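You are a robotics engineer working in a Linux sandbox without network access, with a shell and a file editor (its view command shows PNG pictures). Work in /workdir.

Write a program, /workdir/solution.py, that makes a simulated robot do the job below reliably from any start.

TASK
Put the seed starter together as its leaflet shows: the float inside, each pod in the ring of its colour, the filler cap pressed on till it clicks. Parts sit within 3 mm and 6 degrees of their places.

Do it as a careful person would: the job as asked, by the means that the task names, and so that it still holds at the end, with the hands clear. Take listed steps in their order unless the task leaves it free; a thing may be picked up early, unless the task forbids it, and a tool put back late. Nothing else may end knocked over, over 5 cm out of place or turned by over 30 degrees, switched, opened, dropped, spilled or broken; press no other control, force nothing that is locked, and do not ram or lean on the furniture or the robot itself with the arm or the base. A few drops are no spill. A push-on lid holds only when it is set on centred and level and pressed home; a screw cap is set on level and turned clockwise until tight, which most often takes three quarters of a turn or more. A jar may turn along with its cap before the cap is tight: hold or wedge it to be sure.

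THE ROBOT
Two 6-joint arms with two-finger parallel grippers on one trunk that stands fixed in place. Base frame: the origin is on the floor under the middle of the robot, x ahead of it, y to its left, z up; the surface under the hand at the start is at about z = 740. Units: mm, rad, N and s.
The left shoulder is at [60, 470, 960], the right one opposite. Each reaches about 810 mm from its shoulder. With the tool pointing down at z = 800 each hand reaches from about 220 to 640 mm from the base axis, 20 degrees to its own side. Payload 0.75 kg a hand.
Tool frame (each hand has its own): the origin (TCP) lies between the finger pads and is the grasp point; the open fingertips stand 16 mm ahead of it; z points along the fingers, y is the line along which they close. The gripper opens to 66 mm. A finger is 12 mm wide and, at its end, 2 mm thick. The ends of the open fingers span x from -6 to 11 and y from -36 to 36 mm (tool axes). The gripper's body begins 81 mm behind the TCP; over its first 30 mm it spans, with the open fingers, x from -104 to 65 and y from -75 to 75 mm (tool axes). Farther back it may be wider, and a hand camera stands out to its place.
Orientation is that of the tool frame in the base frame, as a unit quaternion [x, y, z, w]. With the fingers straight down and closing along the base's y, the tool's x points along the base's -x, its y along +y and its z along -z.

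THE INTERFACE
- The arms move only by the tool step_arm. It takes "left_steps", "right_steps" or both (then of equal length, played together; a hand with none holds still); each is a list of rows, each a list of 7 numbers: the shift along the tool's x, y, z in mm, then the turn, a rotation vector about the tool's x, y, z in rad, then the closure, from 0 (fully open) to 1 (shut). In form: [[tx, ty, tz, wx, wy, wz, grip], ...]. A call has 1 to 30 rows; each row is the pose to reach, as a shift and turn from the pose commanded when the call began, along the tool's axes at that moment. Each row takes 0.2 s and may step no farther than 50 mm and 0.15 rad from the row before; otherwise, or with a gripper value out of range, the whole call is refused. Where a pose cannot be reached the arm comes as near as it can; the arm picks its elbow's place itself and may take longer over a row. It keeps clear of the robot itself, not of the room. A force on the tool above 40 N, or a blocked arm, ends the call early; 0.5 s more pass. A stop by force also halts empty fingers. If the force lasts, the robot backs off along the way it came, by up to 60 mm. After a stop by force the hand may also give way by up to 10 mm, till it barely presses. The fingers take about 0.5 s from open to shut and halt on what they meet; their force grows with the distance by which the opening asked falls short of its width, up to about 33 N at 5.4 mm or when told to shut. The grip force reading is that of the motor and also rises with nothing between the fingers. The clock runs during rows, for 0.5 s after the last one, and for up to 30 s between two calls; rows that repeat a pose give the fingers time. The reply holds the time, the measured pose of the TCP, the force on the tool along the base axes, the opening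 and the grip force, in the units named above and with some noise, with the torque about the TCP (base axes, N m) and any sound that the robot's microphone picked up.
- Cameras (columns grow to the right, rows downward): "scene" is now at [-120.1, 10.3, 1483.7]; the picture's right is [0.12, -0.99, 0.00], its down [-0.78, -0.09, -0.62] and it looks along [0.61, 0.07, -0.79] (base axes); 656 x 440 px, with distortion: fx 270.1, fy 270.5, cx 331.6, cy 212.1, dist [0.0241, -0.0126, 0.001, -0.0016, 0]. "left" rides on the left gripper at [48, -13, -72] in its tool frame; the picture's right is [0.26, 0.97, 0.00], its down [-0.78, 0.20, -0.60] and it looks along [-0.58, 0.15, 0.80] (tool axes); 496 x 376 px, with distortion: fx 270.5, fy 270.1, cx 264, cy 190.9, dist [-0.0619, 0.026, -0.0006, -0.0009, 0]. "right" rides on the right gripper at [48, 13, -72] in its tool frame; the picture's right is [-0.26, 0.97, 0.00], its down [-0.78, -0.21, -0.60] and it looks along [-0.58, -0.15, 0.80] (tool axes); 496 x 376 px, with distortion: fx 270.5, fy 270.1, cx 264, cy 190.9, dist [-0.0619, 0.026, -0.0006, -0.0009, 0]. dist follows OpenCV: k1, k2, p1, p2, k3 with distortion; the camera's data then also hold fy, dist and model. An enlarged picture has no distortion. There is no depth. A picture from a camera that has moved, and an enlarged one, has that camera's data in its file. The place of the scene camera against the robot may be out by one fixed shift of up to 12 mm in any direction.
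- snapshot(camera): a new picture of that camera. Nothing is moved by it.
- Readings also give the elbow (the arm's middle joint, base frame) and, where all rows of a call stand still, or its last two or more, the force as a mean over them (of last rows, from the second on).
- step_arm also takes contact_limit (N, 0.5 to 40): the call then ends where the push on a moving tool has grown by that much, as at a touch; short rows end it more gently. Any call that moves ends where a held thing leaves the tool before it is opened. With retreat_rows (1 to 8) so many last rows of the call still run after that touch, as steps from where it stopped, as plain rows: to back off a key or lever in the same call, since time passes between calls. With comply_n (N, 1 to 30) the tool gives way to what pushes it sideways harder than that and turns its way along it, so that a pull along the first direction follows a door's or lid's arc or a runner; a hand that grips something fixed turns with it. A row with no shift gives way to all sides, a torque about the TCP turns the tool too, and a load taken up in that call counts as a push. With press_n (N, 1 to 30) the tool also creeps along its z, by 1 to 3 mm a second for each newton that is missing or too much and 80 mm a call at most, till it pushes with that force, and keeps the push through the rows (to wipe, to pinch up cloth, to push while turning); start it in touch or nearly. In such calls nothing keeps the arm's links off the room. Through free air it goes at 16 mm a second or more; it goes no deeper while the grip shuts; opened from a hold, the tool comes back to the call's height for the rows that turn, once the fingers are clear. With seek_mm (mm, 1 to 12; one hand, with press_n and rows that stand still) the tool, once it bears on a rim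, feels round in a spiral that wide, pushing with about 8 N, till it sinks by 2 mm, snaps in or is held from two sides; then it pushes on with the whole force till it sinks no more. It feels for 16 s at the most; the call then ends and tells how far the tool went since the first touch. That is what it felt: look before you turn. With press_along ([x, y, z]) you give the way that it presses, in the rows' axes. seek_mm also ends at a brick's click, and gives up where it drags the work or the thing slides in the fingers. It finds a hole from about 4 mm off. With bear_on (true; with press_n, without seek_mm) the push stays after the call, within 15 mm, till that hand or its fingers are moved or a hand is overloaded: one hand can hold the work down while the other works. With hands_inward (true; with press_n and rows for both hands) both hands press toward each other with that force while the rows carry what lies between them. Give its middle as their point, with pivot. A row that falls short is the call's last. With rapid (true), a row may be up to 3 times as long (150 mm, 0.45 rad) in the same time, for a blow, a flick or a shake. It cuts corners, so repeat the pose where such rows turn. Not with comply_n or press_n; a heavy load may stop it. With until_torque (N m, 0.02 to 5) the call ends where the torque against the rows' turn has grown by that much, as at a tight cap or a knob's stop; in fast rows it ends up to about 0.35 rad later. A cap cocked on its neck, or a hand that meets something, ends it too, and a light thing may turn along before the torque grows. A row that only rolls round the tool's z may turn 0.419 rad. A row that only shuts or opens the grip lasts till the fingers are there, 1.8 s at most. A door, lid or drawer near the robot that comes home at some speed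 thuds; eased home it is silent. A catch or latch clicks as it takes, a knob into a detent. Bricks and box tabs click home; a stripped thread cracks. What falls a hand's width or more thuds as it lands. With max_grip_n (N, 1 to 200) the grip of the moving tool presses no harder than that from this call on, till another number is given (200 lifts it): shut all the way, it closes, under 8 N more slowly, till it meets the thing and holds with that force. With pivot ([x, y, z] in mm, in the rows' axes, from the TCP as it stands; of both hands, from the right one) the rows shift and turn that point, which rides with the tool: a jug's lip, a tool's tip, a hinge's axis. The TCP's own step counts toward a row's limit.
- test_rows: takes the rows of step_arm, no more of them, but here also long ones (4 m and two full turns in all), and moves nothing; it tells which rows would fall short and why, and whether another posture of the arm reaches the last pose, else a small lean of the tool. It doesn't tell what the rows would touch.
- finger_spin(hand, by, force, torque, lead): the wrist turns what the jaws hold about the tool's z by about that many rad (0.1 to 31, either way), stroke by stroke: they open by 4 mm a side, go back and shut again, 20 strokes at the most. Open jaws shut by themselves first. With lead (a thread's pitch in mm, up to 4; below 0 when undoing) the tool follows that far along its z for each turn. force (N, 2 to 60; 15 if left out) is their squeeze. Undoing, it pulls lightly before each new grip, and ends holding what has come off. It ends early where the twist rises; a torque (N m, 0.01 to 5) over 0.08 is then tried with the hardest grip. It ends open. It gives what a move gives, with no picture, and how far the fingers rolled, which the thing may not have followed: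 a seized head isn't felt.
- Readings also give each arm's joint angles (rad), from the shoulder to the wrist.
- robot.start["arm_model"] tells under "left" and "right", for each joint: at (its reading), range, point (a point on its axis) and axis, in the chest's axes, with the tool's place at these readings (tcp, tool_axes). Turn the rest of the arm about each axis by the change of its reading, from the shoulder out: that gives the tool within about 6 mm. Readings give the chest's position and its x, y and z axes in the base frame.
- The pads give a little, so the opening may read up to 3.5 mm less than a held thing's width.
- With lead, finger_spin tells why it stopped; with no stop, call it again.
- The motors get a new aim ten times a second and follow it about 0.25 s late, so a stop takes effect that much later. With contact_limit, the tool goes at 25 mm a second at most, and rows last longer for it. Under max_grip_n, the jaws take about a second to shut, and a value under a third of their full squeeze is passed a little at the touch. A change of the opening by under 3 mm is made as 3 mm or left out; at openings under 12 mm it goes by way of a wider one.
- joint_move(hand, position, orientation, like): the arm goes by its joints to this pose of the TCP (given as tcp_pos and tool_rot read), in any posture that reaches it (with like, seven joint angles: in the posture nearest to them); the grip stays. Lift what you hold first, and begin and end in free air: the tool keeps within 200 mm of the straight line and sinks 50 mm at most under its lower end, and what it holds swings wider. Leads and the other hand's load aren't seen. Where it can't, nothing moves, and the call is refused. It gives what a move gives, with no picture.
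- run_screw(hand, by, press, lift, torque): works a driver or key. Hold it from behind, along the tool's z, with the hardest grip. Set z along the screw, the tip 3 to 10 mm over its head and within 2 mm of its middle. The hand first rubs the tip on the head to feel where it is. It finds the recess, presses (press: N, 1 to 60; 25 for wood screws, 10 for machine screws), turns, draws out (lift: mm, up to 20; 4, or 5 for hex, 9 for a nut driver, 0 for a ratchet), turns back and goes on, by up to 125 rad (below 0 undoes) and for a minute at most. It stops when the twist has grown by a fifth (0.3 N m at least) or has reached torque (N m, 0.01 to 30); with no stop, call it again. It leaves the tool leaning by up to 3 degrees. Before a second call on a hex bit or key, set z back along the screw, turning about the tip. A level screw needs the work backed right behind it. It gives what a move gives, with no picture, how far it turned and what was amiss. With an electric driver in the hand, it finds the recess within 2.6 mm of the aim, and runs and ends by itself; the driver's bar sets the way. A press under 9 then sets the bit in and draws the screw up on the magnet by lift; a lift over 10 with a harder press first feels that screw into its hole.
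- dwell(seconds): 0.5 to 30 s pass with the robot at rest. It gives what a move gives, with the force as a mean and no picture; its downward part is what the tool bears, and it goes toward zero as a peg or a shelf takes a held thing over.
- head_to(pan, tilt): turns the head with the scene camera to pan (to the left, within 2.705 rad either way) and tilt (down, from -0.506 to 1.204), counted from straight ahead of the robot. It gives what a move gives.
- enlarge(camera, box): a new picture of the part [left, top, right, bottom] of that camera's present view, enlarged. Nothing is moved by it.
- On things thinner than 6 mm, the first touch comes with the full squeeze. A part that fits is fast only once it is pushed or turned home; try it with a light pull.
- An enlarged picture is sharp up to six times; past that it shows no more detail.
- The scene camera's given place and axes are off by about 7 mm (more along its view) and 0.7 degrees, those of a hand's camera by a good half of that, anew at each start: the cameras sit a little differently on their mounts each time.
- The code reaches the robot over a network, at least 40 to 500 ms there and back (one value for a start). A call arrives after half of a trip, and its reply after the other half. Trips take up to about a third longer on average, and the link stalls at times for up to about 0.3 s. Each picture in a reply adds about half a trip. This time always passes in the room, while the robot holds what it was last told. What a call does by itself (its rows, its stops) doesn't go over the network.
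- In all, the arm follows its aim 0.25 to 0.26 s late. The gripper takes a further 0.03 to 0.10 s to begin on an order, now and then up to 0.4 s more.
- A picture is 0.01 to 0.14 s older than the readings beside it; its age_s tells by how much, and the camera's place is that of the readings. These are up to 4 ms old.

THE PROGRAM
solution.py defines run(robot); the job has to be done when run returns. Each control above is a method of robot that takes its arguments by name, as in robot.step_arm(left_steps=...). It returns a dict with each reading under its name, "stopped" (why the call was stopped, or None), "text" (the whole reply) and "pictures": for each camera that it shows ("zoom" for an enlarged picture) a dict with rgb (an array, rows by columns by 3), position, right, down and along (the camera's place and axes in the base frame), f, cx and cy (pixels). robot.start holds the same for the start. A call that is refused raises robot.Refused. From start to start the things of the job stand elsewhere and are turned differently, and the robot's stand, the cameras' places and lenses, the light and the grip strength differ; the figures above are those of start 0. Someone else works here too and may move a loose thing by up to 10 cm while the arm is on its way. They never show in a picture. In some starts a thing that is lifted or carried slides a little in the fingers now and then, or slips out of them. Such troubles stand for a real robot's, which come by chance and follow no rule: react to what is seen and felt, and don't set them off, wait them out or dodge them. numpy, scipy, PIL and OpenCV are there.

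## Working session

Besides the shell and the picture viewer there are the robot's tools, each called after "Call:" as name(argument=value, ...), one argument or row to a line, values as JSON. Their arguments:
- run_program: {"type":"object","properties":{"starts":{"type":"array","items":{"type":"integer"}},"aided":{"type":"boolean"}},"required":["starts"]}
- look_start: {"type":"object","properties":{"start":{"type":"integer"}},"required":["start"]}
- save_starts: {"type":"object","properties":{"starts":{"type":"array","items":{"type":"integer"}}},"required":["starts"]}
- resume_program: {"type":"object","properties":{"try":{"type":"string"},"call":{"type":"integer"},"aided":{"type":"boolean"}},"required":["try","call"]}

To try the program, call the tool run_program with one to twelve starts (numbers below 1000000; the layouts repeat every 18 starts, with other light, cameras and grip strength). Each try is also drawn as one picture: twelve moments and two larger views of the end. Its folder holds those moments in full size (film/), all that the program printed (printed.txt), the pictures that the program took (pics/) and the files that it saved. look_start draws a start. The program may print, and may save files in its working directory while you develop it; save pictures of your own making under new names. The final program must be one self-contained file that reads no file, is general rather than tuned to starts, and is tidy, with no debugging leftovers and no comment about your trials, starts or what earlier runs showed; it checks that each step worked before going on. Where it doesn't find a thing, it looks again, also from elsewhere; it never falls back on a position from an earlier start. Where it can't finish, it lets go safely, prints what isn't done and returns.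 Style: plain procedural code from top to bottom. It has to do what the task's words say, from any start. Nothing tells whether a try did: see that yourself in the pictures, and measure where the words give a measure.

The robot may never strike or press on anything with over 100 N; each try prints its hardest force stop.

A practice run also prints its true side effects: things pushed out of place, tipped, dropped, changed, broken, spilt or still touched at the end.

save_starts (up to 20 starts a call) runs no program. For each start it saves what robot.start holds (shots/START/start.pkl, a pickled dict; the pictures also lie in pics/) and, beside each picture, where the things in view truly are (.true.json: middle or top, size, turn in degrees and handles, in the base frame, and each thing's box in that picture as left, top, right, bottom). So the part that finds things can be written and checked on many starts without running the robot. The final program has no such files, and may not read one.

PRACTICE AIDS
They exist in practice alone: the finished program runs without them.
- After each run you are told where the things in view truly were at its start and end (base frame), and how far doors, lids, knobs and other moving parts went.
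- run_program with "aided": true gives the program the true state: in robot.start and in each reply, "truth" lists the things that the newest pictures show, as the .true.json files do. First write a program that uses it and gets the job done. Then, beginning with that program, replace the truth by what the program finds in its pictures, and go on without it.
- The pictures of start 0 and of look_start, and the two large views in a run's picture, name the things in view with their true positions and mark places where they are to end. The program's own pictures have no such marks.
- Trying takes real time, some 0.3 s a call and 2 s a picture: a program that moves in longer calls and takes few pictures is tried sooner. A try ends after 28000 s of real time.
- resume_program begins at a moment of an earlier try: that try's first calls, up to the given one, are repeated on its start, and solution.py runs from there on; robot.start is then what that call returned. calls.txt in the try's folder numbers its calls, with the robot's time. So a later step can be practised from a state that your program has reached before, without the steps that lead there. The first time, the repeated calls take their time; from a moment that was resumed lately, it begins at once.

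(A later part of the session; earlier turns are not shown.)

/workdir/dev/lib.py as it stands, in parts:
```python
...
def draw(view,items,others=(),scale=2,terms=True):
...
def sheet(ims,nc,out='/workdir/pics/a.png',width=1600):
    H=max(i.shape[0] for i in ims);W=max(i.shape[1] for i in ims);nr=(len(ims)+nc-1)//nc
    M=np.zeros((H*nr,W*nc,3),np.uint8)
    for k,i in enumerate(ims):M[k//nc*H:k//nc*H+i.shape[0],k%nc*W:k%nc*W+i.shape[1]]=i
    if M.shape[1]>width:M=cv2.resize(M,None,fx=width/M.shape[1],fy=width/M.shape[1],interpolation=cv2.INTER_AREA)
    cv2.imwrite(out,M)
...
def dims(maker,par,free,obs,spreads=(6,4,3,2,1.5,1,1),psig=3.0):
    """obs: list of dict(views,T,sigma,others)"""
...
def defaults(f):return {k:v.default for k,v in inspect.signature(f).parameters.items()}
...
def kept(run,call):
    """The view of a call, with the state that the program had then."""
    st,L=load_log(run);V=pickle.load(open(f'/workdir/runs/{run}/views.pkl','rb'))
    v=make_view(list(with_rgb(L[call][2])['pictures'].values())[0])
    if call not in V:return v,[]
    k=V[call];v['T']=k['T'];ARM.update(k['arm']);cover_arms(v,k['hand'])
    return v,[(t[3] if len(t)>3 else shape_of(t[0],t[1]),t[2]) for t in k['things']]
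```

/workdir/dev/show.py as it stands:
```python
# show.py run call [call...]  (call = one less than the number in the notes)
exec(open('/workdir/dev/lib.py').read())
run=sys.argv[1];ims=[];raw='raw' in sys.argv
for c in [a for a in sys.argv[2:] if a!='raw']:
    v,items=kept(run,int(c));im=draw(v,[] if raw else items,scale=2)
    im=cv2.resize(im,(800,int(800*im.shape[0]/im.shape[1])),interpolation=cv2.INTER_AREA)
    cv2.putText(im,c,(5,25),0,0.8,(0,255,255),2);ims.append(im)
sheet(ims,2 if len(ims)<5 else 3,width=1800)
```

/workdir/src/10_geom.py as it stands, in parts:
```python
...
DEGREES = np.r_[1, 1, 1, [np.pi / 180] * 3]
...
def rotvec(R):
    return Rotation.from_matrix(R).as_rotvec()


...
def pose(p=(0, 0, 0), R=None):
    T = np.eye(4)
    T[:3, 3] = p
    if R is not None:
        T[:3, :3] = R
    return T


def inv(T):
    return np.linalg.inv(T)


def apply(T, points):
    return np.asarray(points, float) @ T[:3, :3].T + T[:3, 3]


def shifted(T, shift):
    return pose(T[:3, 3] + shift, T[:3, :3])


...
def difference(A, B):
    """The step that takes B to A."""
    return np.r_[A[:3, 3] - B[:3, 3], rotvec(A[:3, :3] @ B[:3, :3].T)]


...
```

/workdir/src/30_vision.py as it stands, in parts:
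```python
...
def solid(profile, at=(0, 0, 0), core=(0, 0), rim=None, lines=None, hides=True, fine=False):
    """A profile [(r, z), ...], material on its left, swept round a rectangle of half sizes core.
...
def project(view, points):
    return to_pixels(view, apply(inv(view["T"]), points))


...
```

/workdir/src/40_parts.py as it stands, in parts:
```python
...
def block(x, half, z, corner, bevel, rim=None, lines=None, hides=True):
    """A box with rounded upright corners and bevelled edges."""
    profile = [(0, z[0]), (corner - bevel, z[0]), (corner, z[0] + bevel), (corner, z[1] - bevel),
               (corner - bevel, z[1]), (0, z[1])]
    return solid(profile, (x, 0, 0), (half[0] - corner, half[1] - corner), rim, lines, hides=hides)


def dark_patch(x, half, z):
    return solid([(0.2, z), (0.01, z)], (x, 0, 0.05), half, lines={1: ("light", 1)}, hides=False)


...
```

```bash
cd /workdir; grep -v "found\|mount\|assembly\|settle" runs/018_start20/notes.txt | cut -c1-330 | sed 's/(0.00 0)/-/g'; python3 -c "
import pickle;V=pickle.load(open('runs/018_start20/views.pkl','rb'));print([ (k,V[k]['hand']) for k in V if isinstance(k,int)])"
```

```text
[22 237s] level [0.0 0.0 5.5 0.3 0.2 0.0]
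[22 237s] rings (red blue yellow yellow red blue)
[22 237s] ===== post
[22 237s] plan post [664.8 -384.6 745.6] 4.21 right 35.00
[22 237s] watch ((240 [388.9 192.1 895.1]))
[22 237s] travel left [388.9 192.1 895.1] height 895.14 spare 0 (261 57)
[23 251s] travel right [625.2 -384.5 951.3] height 951.34 spare 0 (203 29)
[25 254s] locate 6 [3.4 -1.3 4.6 2.0 -0.5 -2.8] 0.97 138
[25 254s] look_at post [-0.2 0.3 0.0 0.1 0.1 -0.2] [0.4 0.1 -0.1 0.1 0.0 0.2] ((0.96 131) (1.00 5))
[27 257s] look_at post [0.8 -2.5 -1.6 0.0 0.2 0.0] [-0.3 -1.3 -0.9 0.0 0.0 -1.2] ((0.94 164) (0.81 34))
[30 260s] look_at post [0.5 -0.2 -0.8 0.1 -0.0 0.1] [1.1 0.2 -1.5 0.1 0.1 -1.0] ((0.92 177) (0.83 39))
[32 264s] shut post 21.10 19.60
[33 266s] travel right [415.7 19.4 997.3] height 1017.32 spare 0 (4 19)
[36 271s] locate 1 [-1.3 3.5 -6.9 -1.2 1.0 2.8] 0.79 321
[37 271s] locate 1 [3.0 -3.3 -1.6 0.2 -2.6 -2.4] 0.82 831
[37 271s]   slides (0.61 0.52 0.50 0.46 0.53 0.63 0.63)
[37 271s] observe [-0.8 -0.0 5.0 -0.1 0.2 0.1] [0.4 0.4 -0.5 0.2 -0.3 -0.7] [0.0 0.0 -0.0 -0.0 0.0 0.0] [0.0 0.0 -0.0 -0.0 0.0 0.0] ((0.85 140) (0.97 72) (0.89 77) - (0.83 1486) (0.77 573) - - -) sd [0.2 0.2 0.4 0.2 0.2 0.5]
[46 281s]   slides (0.60 0.51 0.50 0.43 0.58 0.61 0.61)
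[46 281s] observe [-0.3 -0.7 0.7 -0.2 0.0 0.1] [0.5 0.2 0.0 0.1 -0.2 -0.3] [0.0 -0.0 0.0 -0.0 -0.0 -0.0] [-0.0 0.0 0.0 -0.0 -0.0 -0.0] ((0.84 141) (0.98 65) (0.90 81) - (0.84 1524) (0.78 570) - - -) sd [0.3 0.2 0.4 0.2 0.2 0.4]
[46 281s] lined [0.9 4.7 -0.2 0.8 -0.3 0.3]
[51 286s]   slides (0.62 0.50 0.50 0.44 0.58 0.61 0.62)
[51 286s] observe [-0.6 -0.5 0.1 -0.1 0.1 0.0] [0.1 -0.0 -0.0 0.0 -0.0 -0.3] [0.0 -0.0 0.0 -0.0 -0.0 -0.0] [-0.0 0.0 0.0 -0.0 -0.0 -0.0] ((0.84 134) (0.96 64) (0.87 81) - (0.85 1532) (0.78 572) - - -) sd [0.3 0.2 0.4 0.2 0.2 0.4]
[51 286s] lined [0.4 -0.2 -0.0 0.1 -0.1 0.3]
[52 291s] enter (6.06 37.42 1.28) [2.4 6.5 6.1]
[53 295s] wiggled (6.27 36.29 1.95) [-3.8 -9.5 6.9]
[56 295s]   slides (0.61 0.47 0.50 0.43 0.52 0.60 0.61)
[56 295s] observe [0.4 0.2 0.5 0.2 -0.0 0.0] [5.0 0.6 0.7 0.3 -2.0 0.2] [0.0 -0.0 -0.0 -0.0 -0.0 -0.0] [-0.0 0.0 -0.0 -0.0 -0.0 -0.0] ((0.86 150) (1.00 69) (0.84 78) - (0.83 1476) (0.77 559) - - -) sd [0.3 0.2 0.4 0.2 0.2 0.5]
[56 295s] entered (4.25 37.56 1.45)
[64 304s]   slides (0.62 0.49 0.53 0.45 0.56 0.57 0.63)
[64 304s] observe [-0.0 0.0 -0.2 -0.0 -0.1 0.1] [2.2 3.9 0.5 1.6 -0.8 -0.1] [0.0 0.0 0.0 -0.0 -0.0 -0.0] [-0.0 0.0 0.0 -0.0 -0.0 -0.0] ((0.89 155) (0.98 65) (0.95 87) - (0.83 1513) (0.78 571) - - -) sd [0.2 0.2 0.3 0.2 0.2 0.5]
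[64 304s] lined [-3.1 -1.7 1.0 -1.7 1.8 0.3]
[72 312s]   slides (0.65 0.50 0.50 0.43 0.59 0.55 0.61)
[72 312s] observe [0.2 0.6 0.1 0.1 -0.1 0.1] [-0.2 -0.2 0.0 -0.1 0.1 -0.1] [-0.0 0.0 -0.0 -0.0 0.0 0.0] [0.0 0.0 -0.0 -0.0 0.0 0.0] ((0.92 162) (0.94 67) (0.90 83) - (0.84 1526) (0.77 564) - - -) sd [0.3 0.2 0.4 0.2 0.2 0.5]
[72 312s] lined [1.1 -0.9 1.5 -0.1 0.5 -0.2]
[77 317s]   slides (0.64 0.52 0.49 0.45 0.56 0.64 0.63)
[77 317s] observe [0.3 -0.0 0.2 -0.1 -0.1 0.0] [0.1 -0.2 0.0 -0.1 0.0 -0.4] [0.0 -0.0 -0.0 -0.0 0.0 -0.0] [0.0 0.0 -0.0 -0.0 0.0 -0.0] ((0.92 162) (0.99 67) (0.86 80) - (0.84 1523) (0.78 570) - - -) sd [0.3 0.2 0.4 0.2 0.2 0.4]
[77 317s] lined [0.2 -0.1 0.9 0.3 0.7 -0.2]
[78 322s] enter (2.60 28.05 0.62) [-1.7 -2.8 -0.1]
[81 322s]   slides (0.62 0.52 0.53 0.43 0.51 0.63 0.62)
[81 322s] observe [-0.1 -0.3 -0.0 -0.1 0.2 0.0] [-1.9 -1.9 -0.1 -0.8 0.6 0.1] [-0.0 -0.0 0.0 -0.0 -0.0 -0.0] [-0.0 -0.0 0.0 -0.0 -0.0 -0.0] ((0.85 138) (0.94 45) (0.91 70) - (0.83 1522) (0.77 565) - - -) sd [0.3 0.2 1.3 0.2 0.2 0.4]
[81 322s] entered (0.35 27.94 0.76)
[82 326s] down (2.54 2.65 0.68) [3.7 7.1 7.2]
[85 326s]   slides (0.65 0.52 0.51 0.44 0.50 0.61 0.64)
[85 326s] observe [-0.5 -1.0 -4.2 -0.1 0.2 -0.1] [1.6 -1.5 0.0 -0.6 -0.6 0.2] [-0.0 -0.0 0.1 -0.0 -0.0 -0.0] [-0.0 0.0 0.0 -0.0 -0.0 -0.0] ((0.86 152) (0.90 25) (0.92 65) (1.00 6) (0.83 1524) (0.77 562) - - -) sd [0.3 0.3 0.5 0.3 0.2 0.5]
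[85 326s] seen 0.26 -1.57 0.26
[89 334s] look_at post [1.0 0.9 -0.6 0.2 -0.5 -0.5] [-0.7 -1.3 -0.6 0.1 -0.1 -0.5] ((0.98 150) (0.81 347))
[89 334s] left [-0.7 -0.3 -2.4 0.2 -0.0 -0.5]
[89 334s] travel left [469.0 466.4 1044.3] height 894.43 spare 0 (54 261)
[90 339s] travel right [470.2 -472.6 1041.9] height 1042.46 spare -0.73 (15 263)
[97 344s] state 233
[97 344s] ===== lamp
[97 344s] plan lamp [637.4 379.3 739.9] 6.73 left 30.00
[97 344s] watch ((260 [386.6 -162.1 1064.2]))
[97 344s] travel right [386.6 -162.1 1064.2] height 1043.96 spare 0 (262 173)
[98 354s] travel left [654.2 375.6 814.9] height 814.92 spare 0 (260 34)
[100 357s] locate 1 [4.9 -0.1 3.7 -1.1 -1.5 -0.5] 0.97 292
[100 357s] look_at lamp [0.0 -0.0 -0.1 -0.0 -0.0 -0.0] [-0.0 -0.0 0.0 0.0 0.0 0.0] ((0.97 292) -)
[102 360s] look_at lamp [0.2 -0.1 -0.3 -0.0 -0.2 -0.0] [-0.2 0.2 0.0 0.0 0.1 0.2] ((0.92 363) -)
[104 362s] look_at lamp [0.1 -0.1 -0.6 -0.1 -0.1 0.0] [-0.2 0.3 0.2 0.1 0.0 0.1] ((0.89 328) -)
[106 366s] shut lamp 27.40 20.90
[107 367s] travel left [364.0 19.1 1035.2] height 1056.03 spare 0 (19 25)
[110 374s] locate 6 [-3.7 -2.7 1.4 -2.3 -0.7 0.1] 0.73 111
[111 374s] locate 1 [1.7 6.5 4.4 3.0 -0.2 -0.6] 0.89 751
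[111 374s]   slides (0.59 0.07 0.10 0.10 0.16 0.07 0.15)
[111 374s] observe [-0.7 -3.4 3.2 0.2 1.0 0.3] [1.8 0.1 -1.8 0.0 -1.3 0.5] [0.1 -0.0 -0.0 0.0 0.0 0.0] [0.6 -0.6 -1.2 0.1 0.1 0.2] ((0.75 238) (0.35 68) (0.62 101) - (0.86 18) (0.96 91) - (0.84 1312) (0.79 458)) sd [0.4 1.5 0.6 0.4 0.3 0.6]
[115 379s]   slides (0.56 0.09 0.10 0.10 0.08 0.08 0.21)
[115 379s] observe [-0.1 -0.2 -0.5 0.3 0.3 -0.0] [0.1 0.1 -0.1 -0.0 -0.1 -0.0] [0.1 -0.0 -0.0 0.0 0.0 0.0] [0.1 -0.9 -0.7 0.1 -0.0 0.4] ((0.73 230) (0.33 62) (0.79 107) - (0.48 6) (0.95 79) - (0.83 1310) (0.82 393)) sd [0.4 1.5 0.7 0.4 0.3 0.7]
[115 379s] lined [-0.1 0.2 1.3 -0.4 0.1 0.6]
[116 384s] enter (0.27 12.87 0.19) [-0.2 -0.3 -0.1]
[119 384s]   slides (0.57 0.10 0.12 0.10 0.09 0.09 0.21)
[119 384s] observe [-3.7 -0.1 -4.4 0.2 -1.5 0.1] [0.4 0.0 -0.5 -0.0 -0.4 -0.0] [-0.1 -0.0 0.0 0.0 -0.0 -0.0] [-0.5 0.1 0.0 -0.1 -0.1 0.2] ((0.74 233) (0.49 105) (0.31 46) - - (0.89 55) - (0.84 1326) (0.85 361)) sd [0.6 2.0 1.2 0.6 0.4 0.7]
[119 384s] entered (2.80 7.97 1.78)
[120 388s] down (7.37 -3.92 2.11) [-1.2 0.4 6.7]
[123 388s]   slides (0.37 0.35 0.15 0.09 0.14 0.11 0.62)
[123 388s] observe [3.6 -0.3 1.4 -0.6 0.5 0.5] [0.2 -0.7 -3.8 0.2 -5.2 0.4] [-0.0 0.0 0.0 -0.0 -0.0 -0.0] [-2.1 -1.0 -0.9 -0.1 -0.7 0.6] ((0.83 242) (0.40 85) (0.84 131) (0.87 18) - (0.97 62) - (0.88 1097) (0.81 312)) sd [0.4 1.3 0.5 0.3 0.3 0.7]
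[123 388s] seen 2.50 -5.61 2.14
[124 395s] down (5.10 -2.68 2.78) [3.9 -3.6 3.3]
[127 395s]   slides (0.57 0.40 0.17 0.24 0.10 0.09 0.58)
[127 395s] observe [2.2 0.8 0.6 0.4 0.2 -0.7] [0.9 -0.0 -3.9 0.3 -5.2 -0.0] [-0.0 -0.0 0.0 0.0 -0.0 -0.0] [-2.0 -0.8 -0.6 0.1 -0.7 0.2] ((0.80 222) (0.63 167) (0.81 124) (0.76 18) - (0.93 59) - (0.88 1082) (0.81 309)) sd [0.4 1.2 0.5 0.3 0.3 0.6]
[127 395s] seen 0.43 -5.50 1.76
[131 403s] look_at lamp [-1.6 -0.6 1.2 -0.4 -0.5 0.4] [3.4 2.7 -0.2 0.1 -0.0 -0.1] ((0.94 310) (0.86 127))
[131 403s] left [0.1 0.9 -5.6 -0.4 -1.2 -0.9]
[131 403s] travel left [467.4 463.8 1048.7] height 1035.51 spare 0 (35 259)
[132 408s] travel right [472.4 -470.0 1045.9] height 1045.90 spare 0 (91 260)
[139 413s] state 275
[139 413s] real 214.10 cpu 24.97
[(24, 'right'), (26, 'right'), (29, 'right'), (36, 'left'), (35, 'right'), (34, None), (45, 'left'), (44, 'right'), (43, None), (50, 'left'), (49, 'right'), (48, None), (55, 'left'), (54, 'right'), (53, None), (63, 'left'), (62, 'right'), (61, None), (71, 'left'), (70, 'right'), (69, None), (76, 'left'), (75, 'right'), (74, None), (80, 'left'), (79, 'right'), (78, None), (84, 'left'), (83, 'right'), (82, None), (88, 'right'), (99, 'left'), (101, 'left'), (103, 'left'), (110, 'right'), (109, 'left'), (108, None), (114, 'right'), (113, 'left'), (112, None), (118, 'right'), (117, 'left'), (116, None), (122, 'right'), (121, 'left'), (120, None), (126, 'right'), (125, 'left'), (124, None), (130, 'left')]
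```

View /workdir/runs/018_start20/film.png

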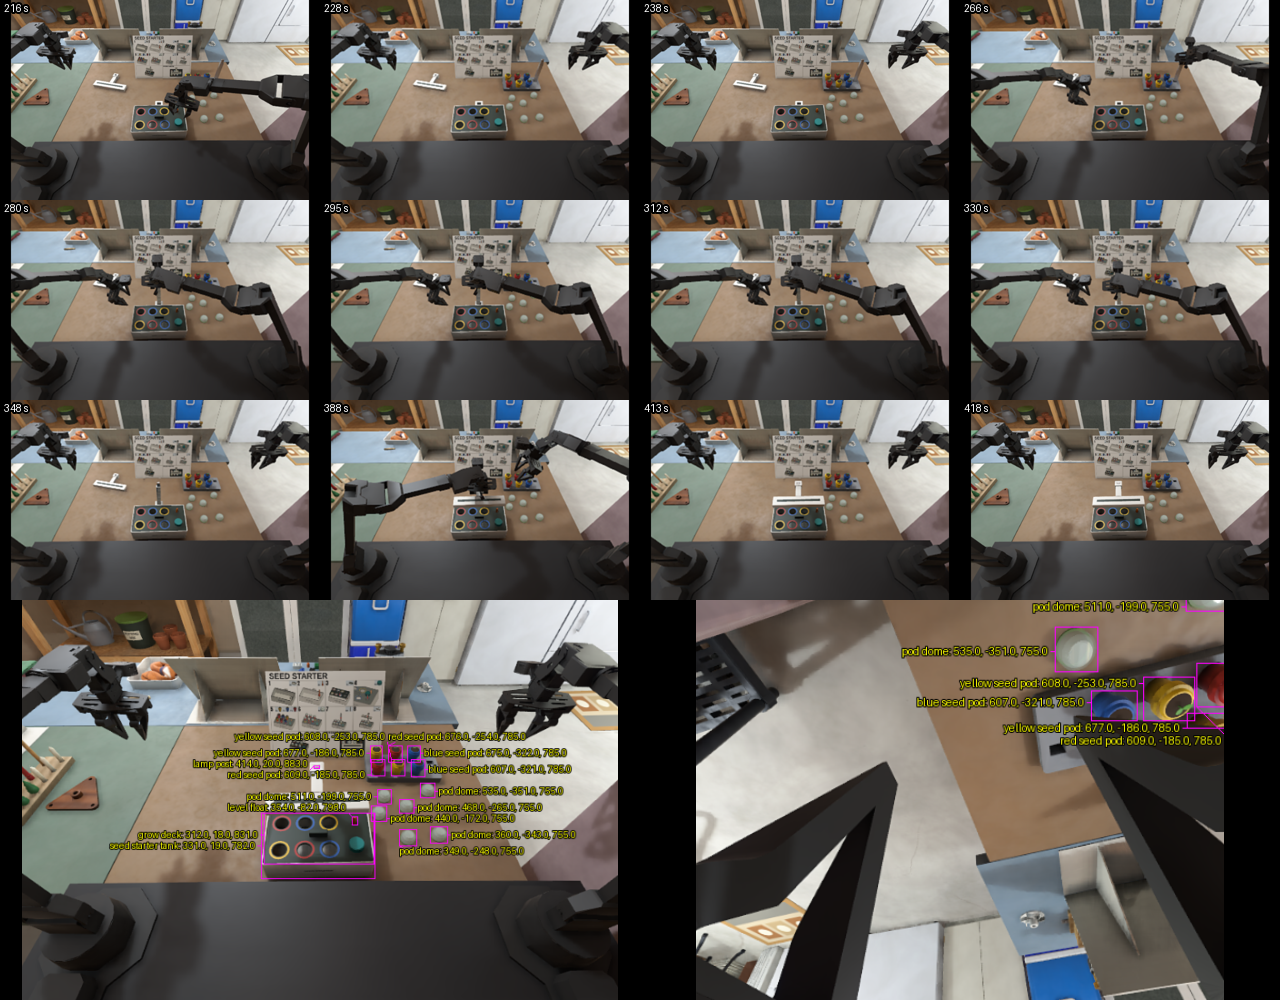

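```bash
cd /workdir; python3 dev/show.py 018_start20 50 55 84 114 118 126; cp pics/a.png pics/b.png;  python3 dev/show.py 018_start20 112 113 124 125 130 88
```

```text
(no output)
```

View /workdir/pics/b.png

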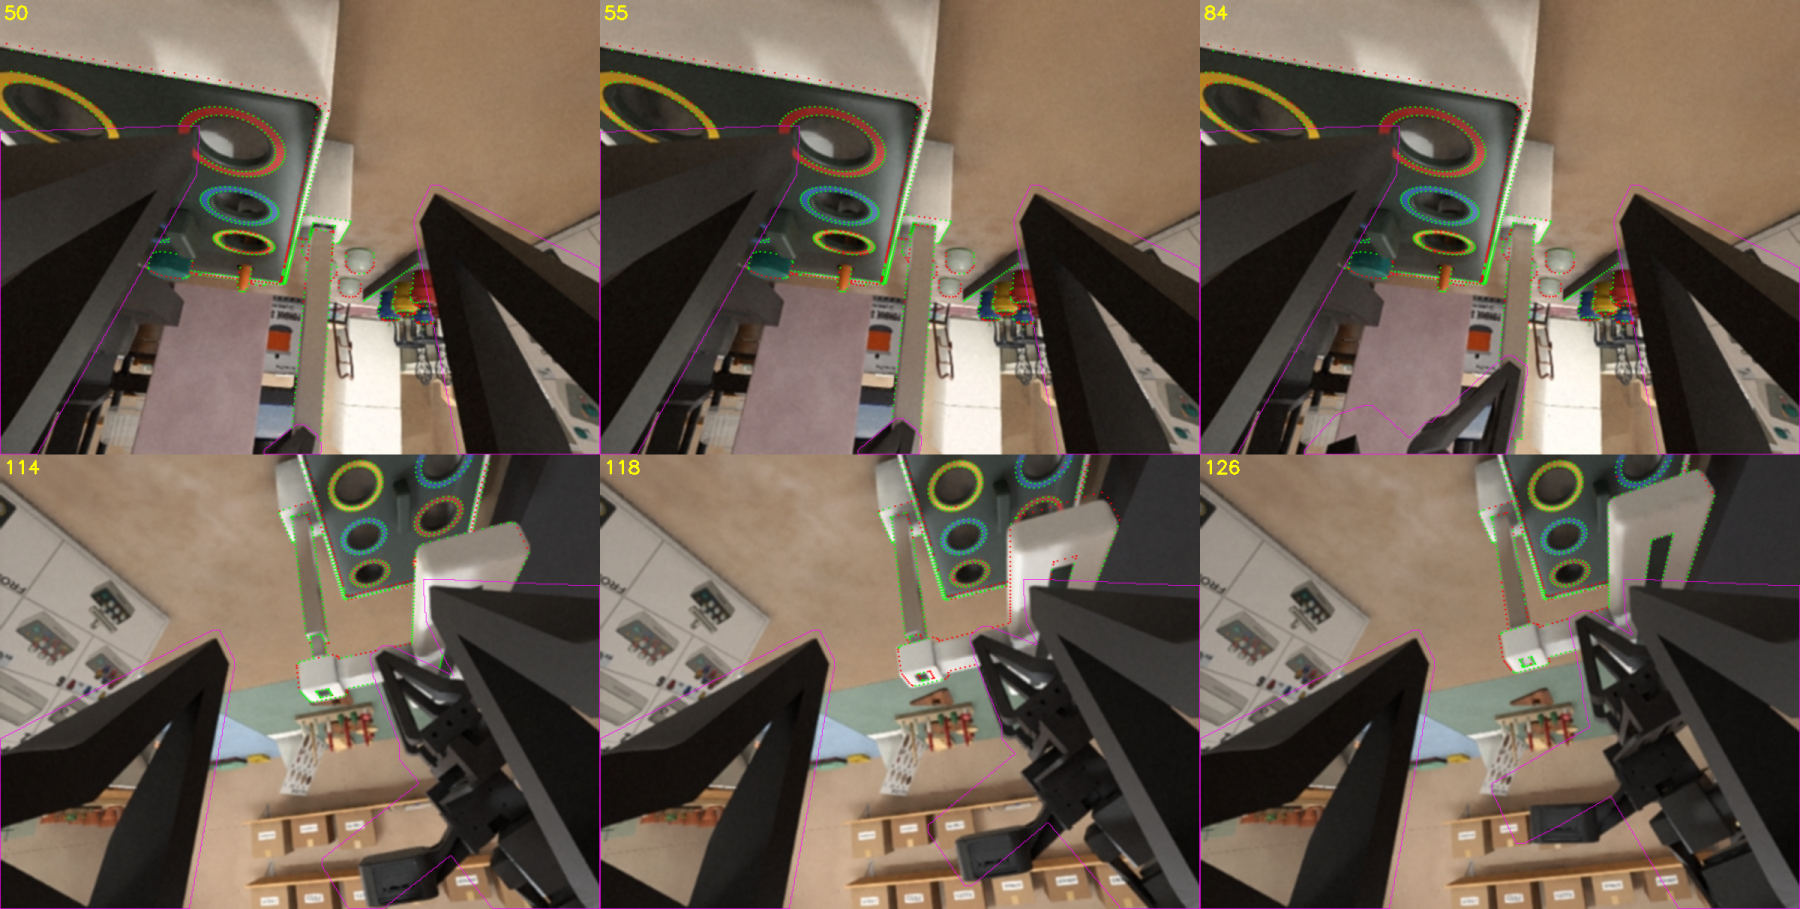

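View /workdir/pics/a.png

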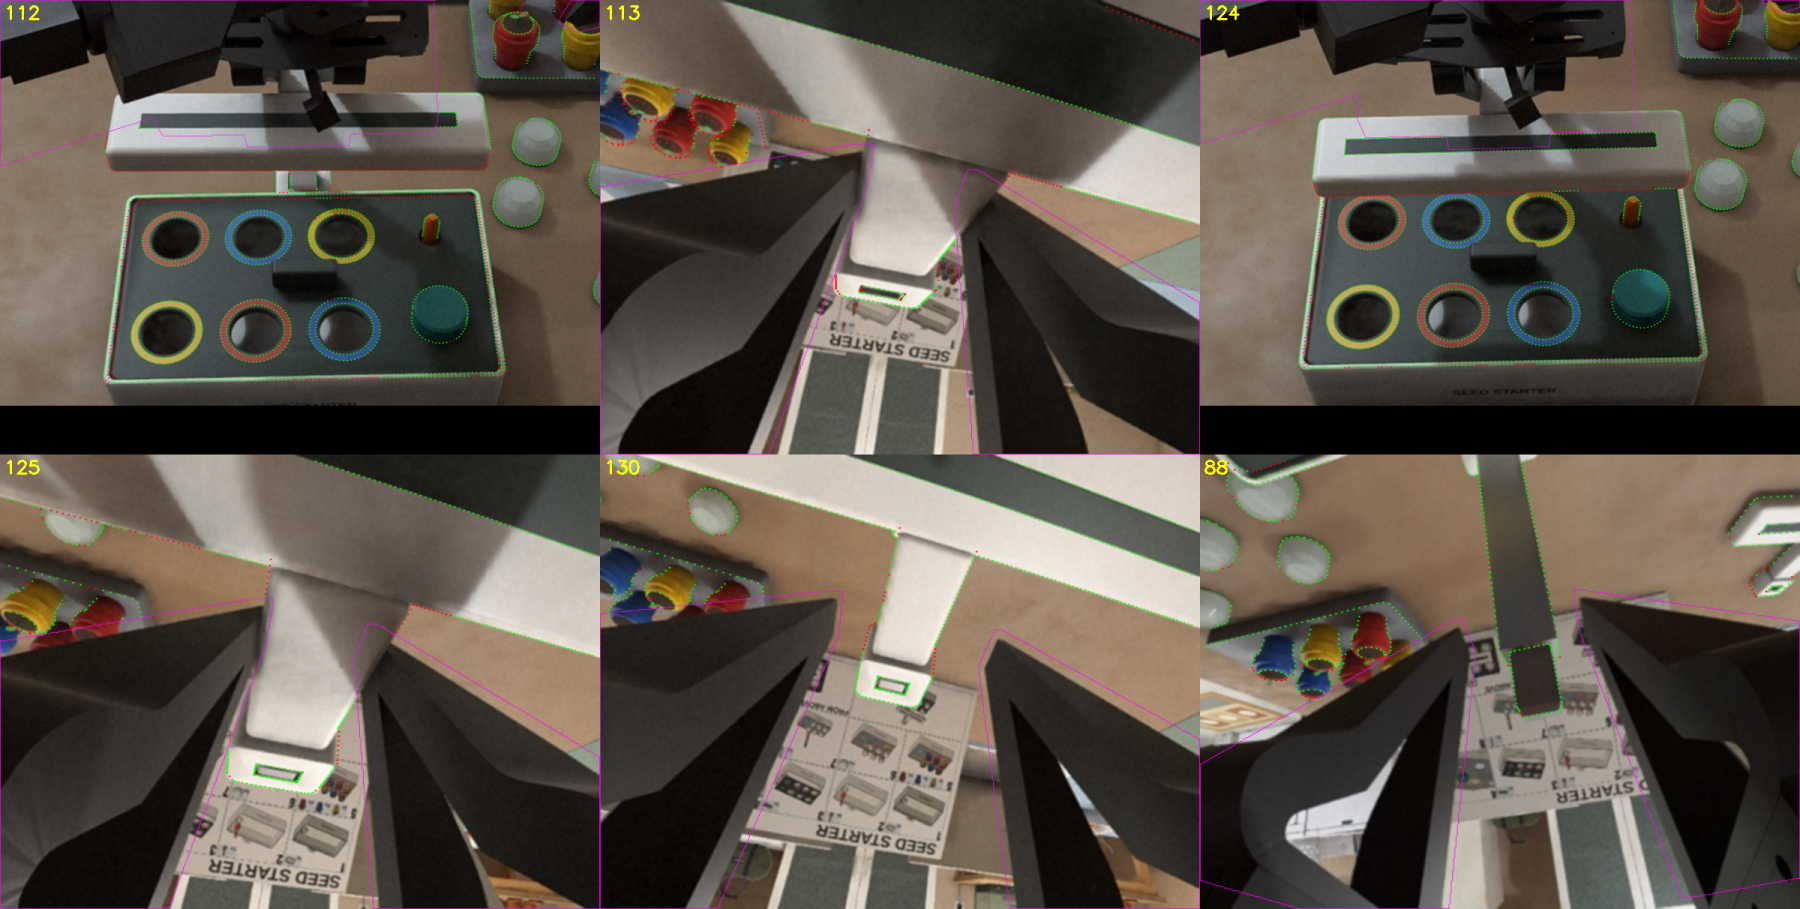

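```bash
cd /workdir; cat > /tmp/a.py <<'E'
exec(open('/workdir/dev/lib.py').read())
run='018_start20'
V=pickle.load(open(f'/workdir/runs/{run}/views.pkl','rb'))
def T_of(c,kind):return [t for t in V[c]['things'] if t[0]==kind][0][2]
for c in (88,110,114,118,122,126,130):print(c,'tank',T_of(c,'tank')[:3,3],np.degrees(rotvec(T_of(c,'tank')[:3,:3])),'post',difference(inv(T_of(c,'tank'))@T_of(c,'post'),pose())/DEGREES,'lamp',difference(inv(T_of(c,'tank'))@T_of(c,'lamp')@pose((104,0,0)),pose())/DEGREES)
def post(z1=182,hx=5,hy=8,c=1.5,ch=2.5):
    return [block(0,(8,11),(0,z1),0.3,0.1,"any",lines={3:("any",1)}),solid([(0,z1),(c+.05,z1),(c+.05,206-ch),(0.05,206),(0,206)],core=(hx-c,hy-c),rim="any",lines={2:("any",1),3:("any",1)})]
obs=[]
for c in (24,26,29,35,44,62,75,88):
    v,items=kept(run,c);obs.append(dict(views=[v],T=T_of(c,'post'),sigma=[3,3,3,1,1,1]))
par=dims(post,dict(defaults(post),z1=180,c=2,ch=3),['z1','hx','hy','c','ch'],obs,spreads=(4,3,2,1.5,1,1))
ims=[]
for o in [obs[k] for k in (0,2,7)]:
    v=o['views'][0];p=project(v,apply(o['T'],(0,0,190)))*5
    for it in ([],[(post(**par),o['T'])]):
        im=draw(v,it,scale=5);a=np.maximum(p.astype(int)-(250,350),0);ims.append(im[a[1]:a[1]+700,a[0]:a[0]+500])
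for c in (114,126):
    v,items=kept(run,c);p=project(v,apply(T_of(c,'post'),(0,0,190)))*8
    for it in ([],items):
        im=draw(v,it,scale=8);a=np.maximum(p.astype(int)-(250,350),0);ims.append(im[a[1]:a[1]+700,a[0]:a[0]+500])
sheet(ims,5,width=1900)
E
python3 /tmp/a.py
```

```text
88 tank [316.44  17.43 740.02] [-0.08 -0.05  1.05] post [103.29  -0.34  37.57   0.18  -0.03  -0.51] lamp [428.25 330.46  -0.37  -0.03   0.25 -14.21]
110 tank [316.58  17.58 740.03] [-0.09 -0.04  1.07] post [103.29  -0.34  40.    -0.    -0.    -0.51] lamp [ 98.74  -4.78 268.8   -1.6   -0.48   0.43]
114 tank [316.55  17.65 739.99] [-0.07 -0.02  1.08] post [103.64  -0.1   38.64   0.12   0.07  -0.32] lamp [104.21  -0.91 247.63   0.65   0.02  -0.53]
118 tank [316.56  17.65 739.98] [-0.06 -0.01  1.09] post [103.78   0.1   37.99   0.21   0.07   0.09] lamp [100.67  -0.38 231.37   0.43  -1.79   0.38]
122 tank [316.46  17.64 739.99] [-0.06 -0.02  1.08] post [103.69   0.13  38.21   0.07  -0.04   0.33] lamp [100.23  -1.8  218.64  -0.92  -2.7    1.11]
126 tank [316.5   17.64 740.  ] [-0.06 -0.03  1.07] post [103.72   0.07  38.75  -0.01  -0.75   0.92] lamp [ 99.32  -1.23 218.79   0.06  -3.03   0.39]
130 tank [316.52  17.64 740.01] [-0.06 -0.04  1.06] post [103.77   0.01  39.4    0.1   -1.41   1.11] lamp [ 99.42  -1.07 218.01  -0.27  -2.63   0.21]
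1406/1608 z1=181.05(0.16) hx=4.13(0.42) hy=8.02(0.07) c=0.95(0.21) ch=2.59(0.17)
```

View /workdir/pics/a.png

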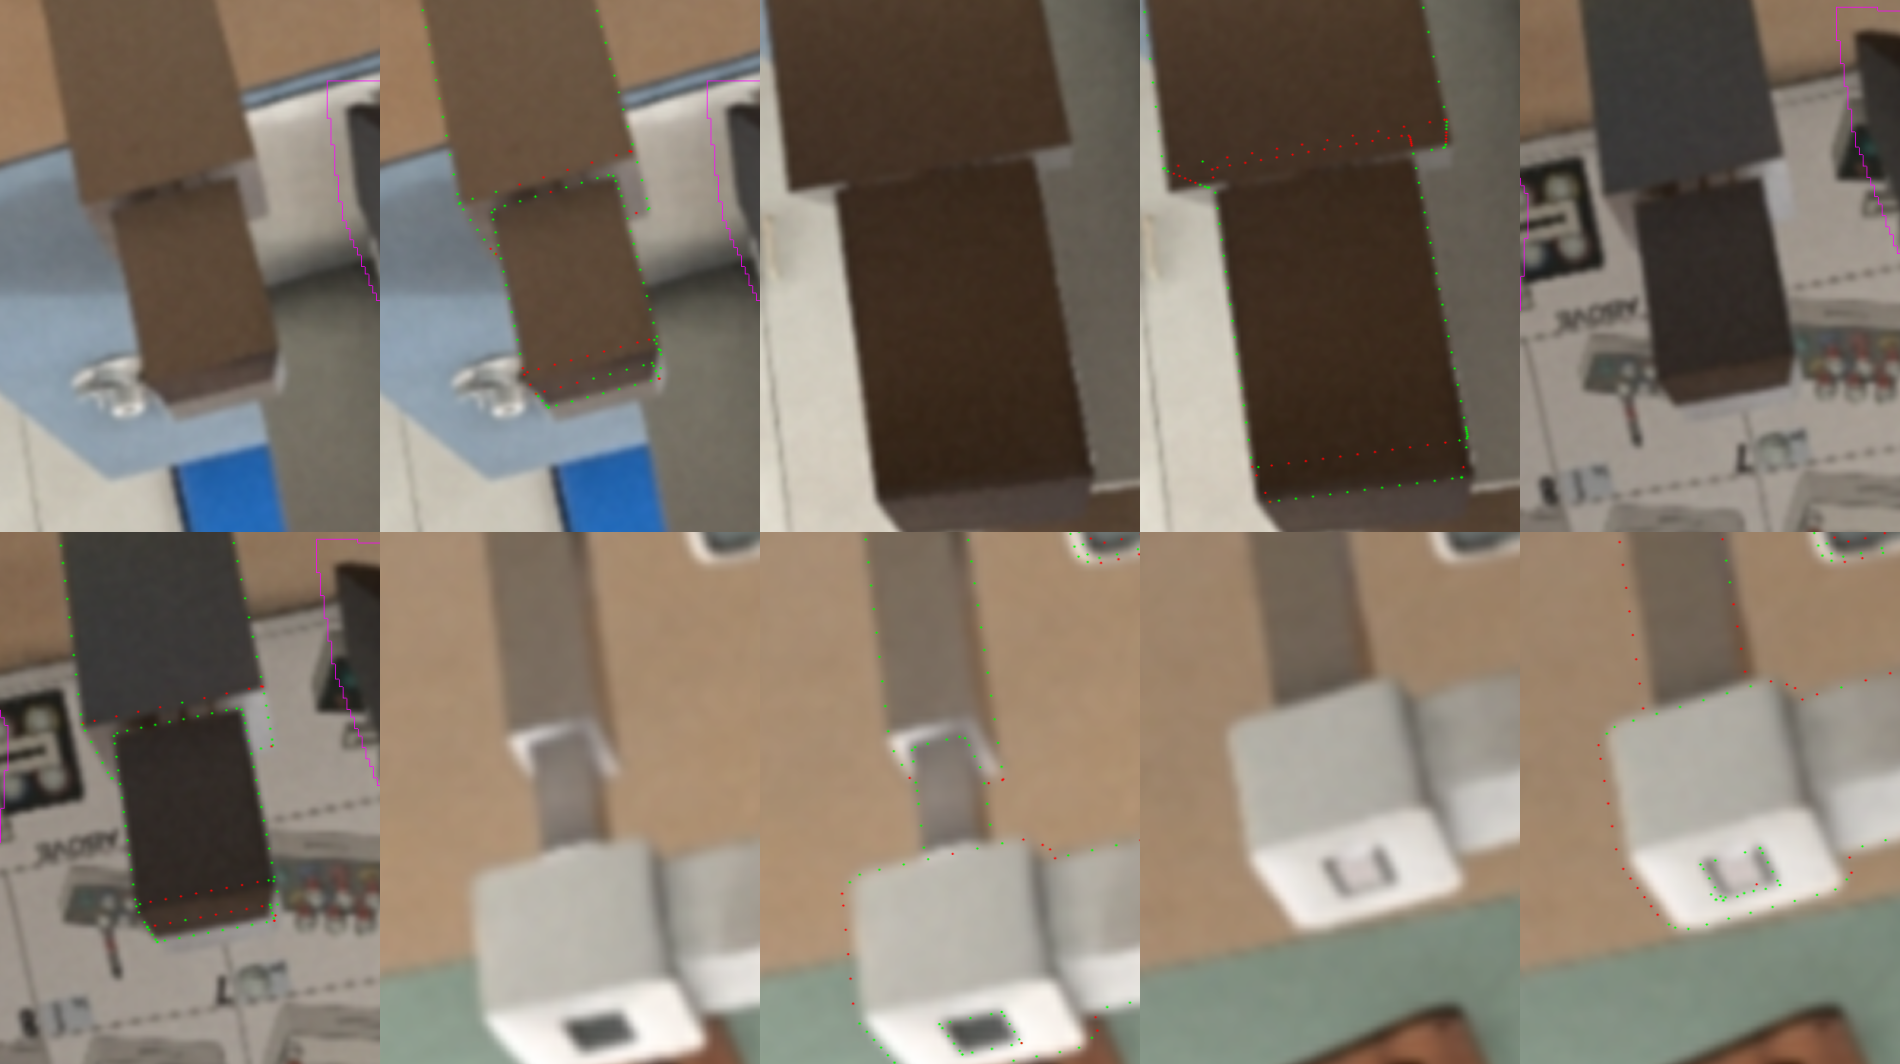

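```bash
cd /workdir; cat > /tmp/a.py <<'E'
exec(open('/workdir/dev/lib.py').read())
run='018_start20'
V=pickle.load(open(f'/workdir/runs/{run}/views.pkl','rb'))
def T_of(c,kind):return [t for t in V[c]['things'] if t[0]==kind][0][2]
def post(z1=180,hx=5,hy=8,c=2,ch=4):
    return [block(0,(8,11),(0,z1),0.3,0.1,"any",lines={3:("any",1)}),solid([(0,z1),(c+.05,z1),(c+.05,206-ch),(0.05,206),(0,206)],core=(hx-c,hy-c),rim="any",lines={2:("any",1),3:("any",1)})]
obs=[]
for c in (24,26,29,35,44,62,75,88):
    v,items=kept(run,c);obs.append(dict(views=[v],T=shifted(T_of(c,'post'),(0,0,3)),sigma=[3,3,3,1,1,1]))
par=dims(post,defaults(post),['z1','hy','c','ch'],obs,spreads=(3,2,1.5,1,1))
print([round(o['T'][2,3]-o['prior'][2,3]+3,1) for o in obs])
def lamp(cx=104,hx=18.2,hy=18.4,r=5.5,b=1.8,px=5.3,py=8.2):
    return [block(0, (25.2, 120), (0, 21), 5.5, 1.8, "light"), block(55, (40, 14), (2.5, 21), 5.5, 1.8, "light"),
                block(cx, (hx, hy), (0, 26), r, b, "light"), dark_patch(0, (6.1, 100.3), 21),dark_patch(cx, (px, py), 26)]
o2=[]
for c in (99,101,103,110,114,113):
    v,items=kept(run,c);o2.append(dict(views=[v],T=T_of(c,'lamp'),sigma=[3,3,3,1,1,1]))
p2=dims(lamp,defaults(lamp),['cx','hx','hy','px','py','b'],o2,spreads=(3,2,1.5,1,1))
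ims=[]
for c,s in ((48,6),(53,6),(78,6),(50,9),(55,9)):
    v,items=kept(run,c);p=project(v,apply(T_of(c,'tank'),(104,0,80)))*s
    for it in ([],items):
        im=draw(v,it,scale=s);a=np.maximum(p.astype(int)-(250,300),0);ims.append(im[a[1]:a[1]+600,a[0]:a[0]+500])
sheet(ims[::2]+ims[1::2],5,width=1900)
E
python3 /tmp/a.py;  grep "^\[\(3[7-9]\|4[0-9]\|5[0-2]\) " runs/018_start20/notes.txt | grep settle
```

```text
1575/1637 z1=180.07(0.12) hy=8.01(0.05) c=1.51(0.16) ch=3.00(0.08)
[np.float64(2.2), np.float64(1.8), np.float64(1.9), np.float64(2.8), np.float64(2.8), np.float64(2.7), np.float64(2.7), np.float64(2.1)]
1446/1633 cx=104.48(0.59) hx=16.82(0.42) hy=18.24(0.17) px=5.20(0.32) py=8.19(0.20) b=0.59(0.33)
[38 275s]   settle [0.6 -0.5 8.5 0.4 -0.5 -0.0]
[39 276s]   settle [-0.9 0.2 1.1 0.7 -0.1 -1.3]
[40 278s]   settle [-0.8 0.5 0.9 0.6 -0.1 -1.1]
[41 279s]   settle [-0.9 -0.6 0.4 0.2 -0.1 -0.7]
[42 280s]   settle [-1.0 -0.0 0.4 0.5 -0.1 -1.1]
[43 281s]   settle [1.1 4.2 0.5 0.7 -0.4 0.2]
[46 281s]   settle [0.9 4.7 -0.2 0.8 -0.3 0.3]
[47 285s]   settle [-1.6 -0.8 -1.6 -0.3 0.2 0.9]
[48 286s]   settle [-0.2 -0.7 0.0 0.0 -0.0 0.0]
```

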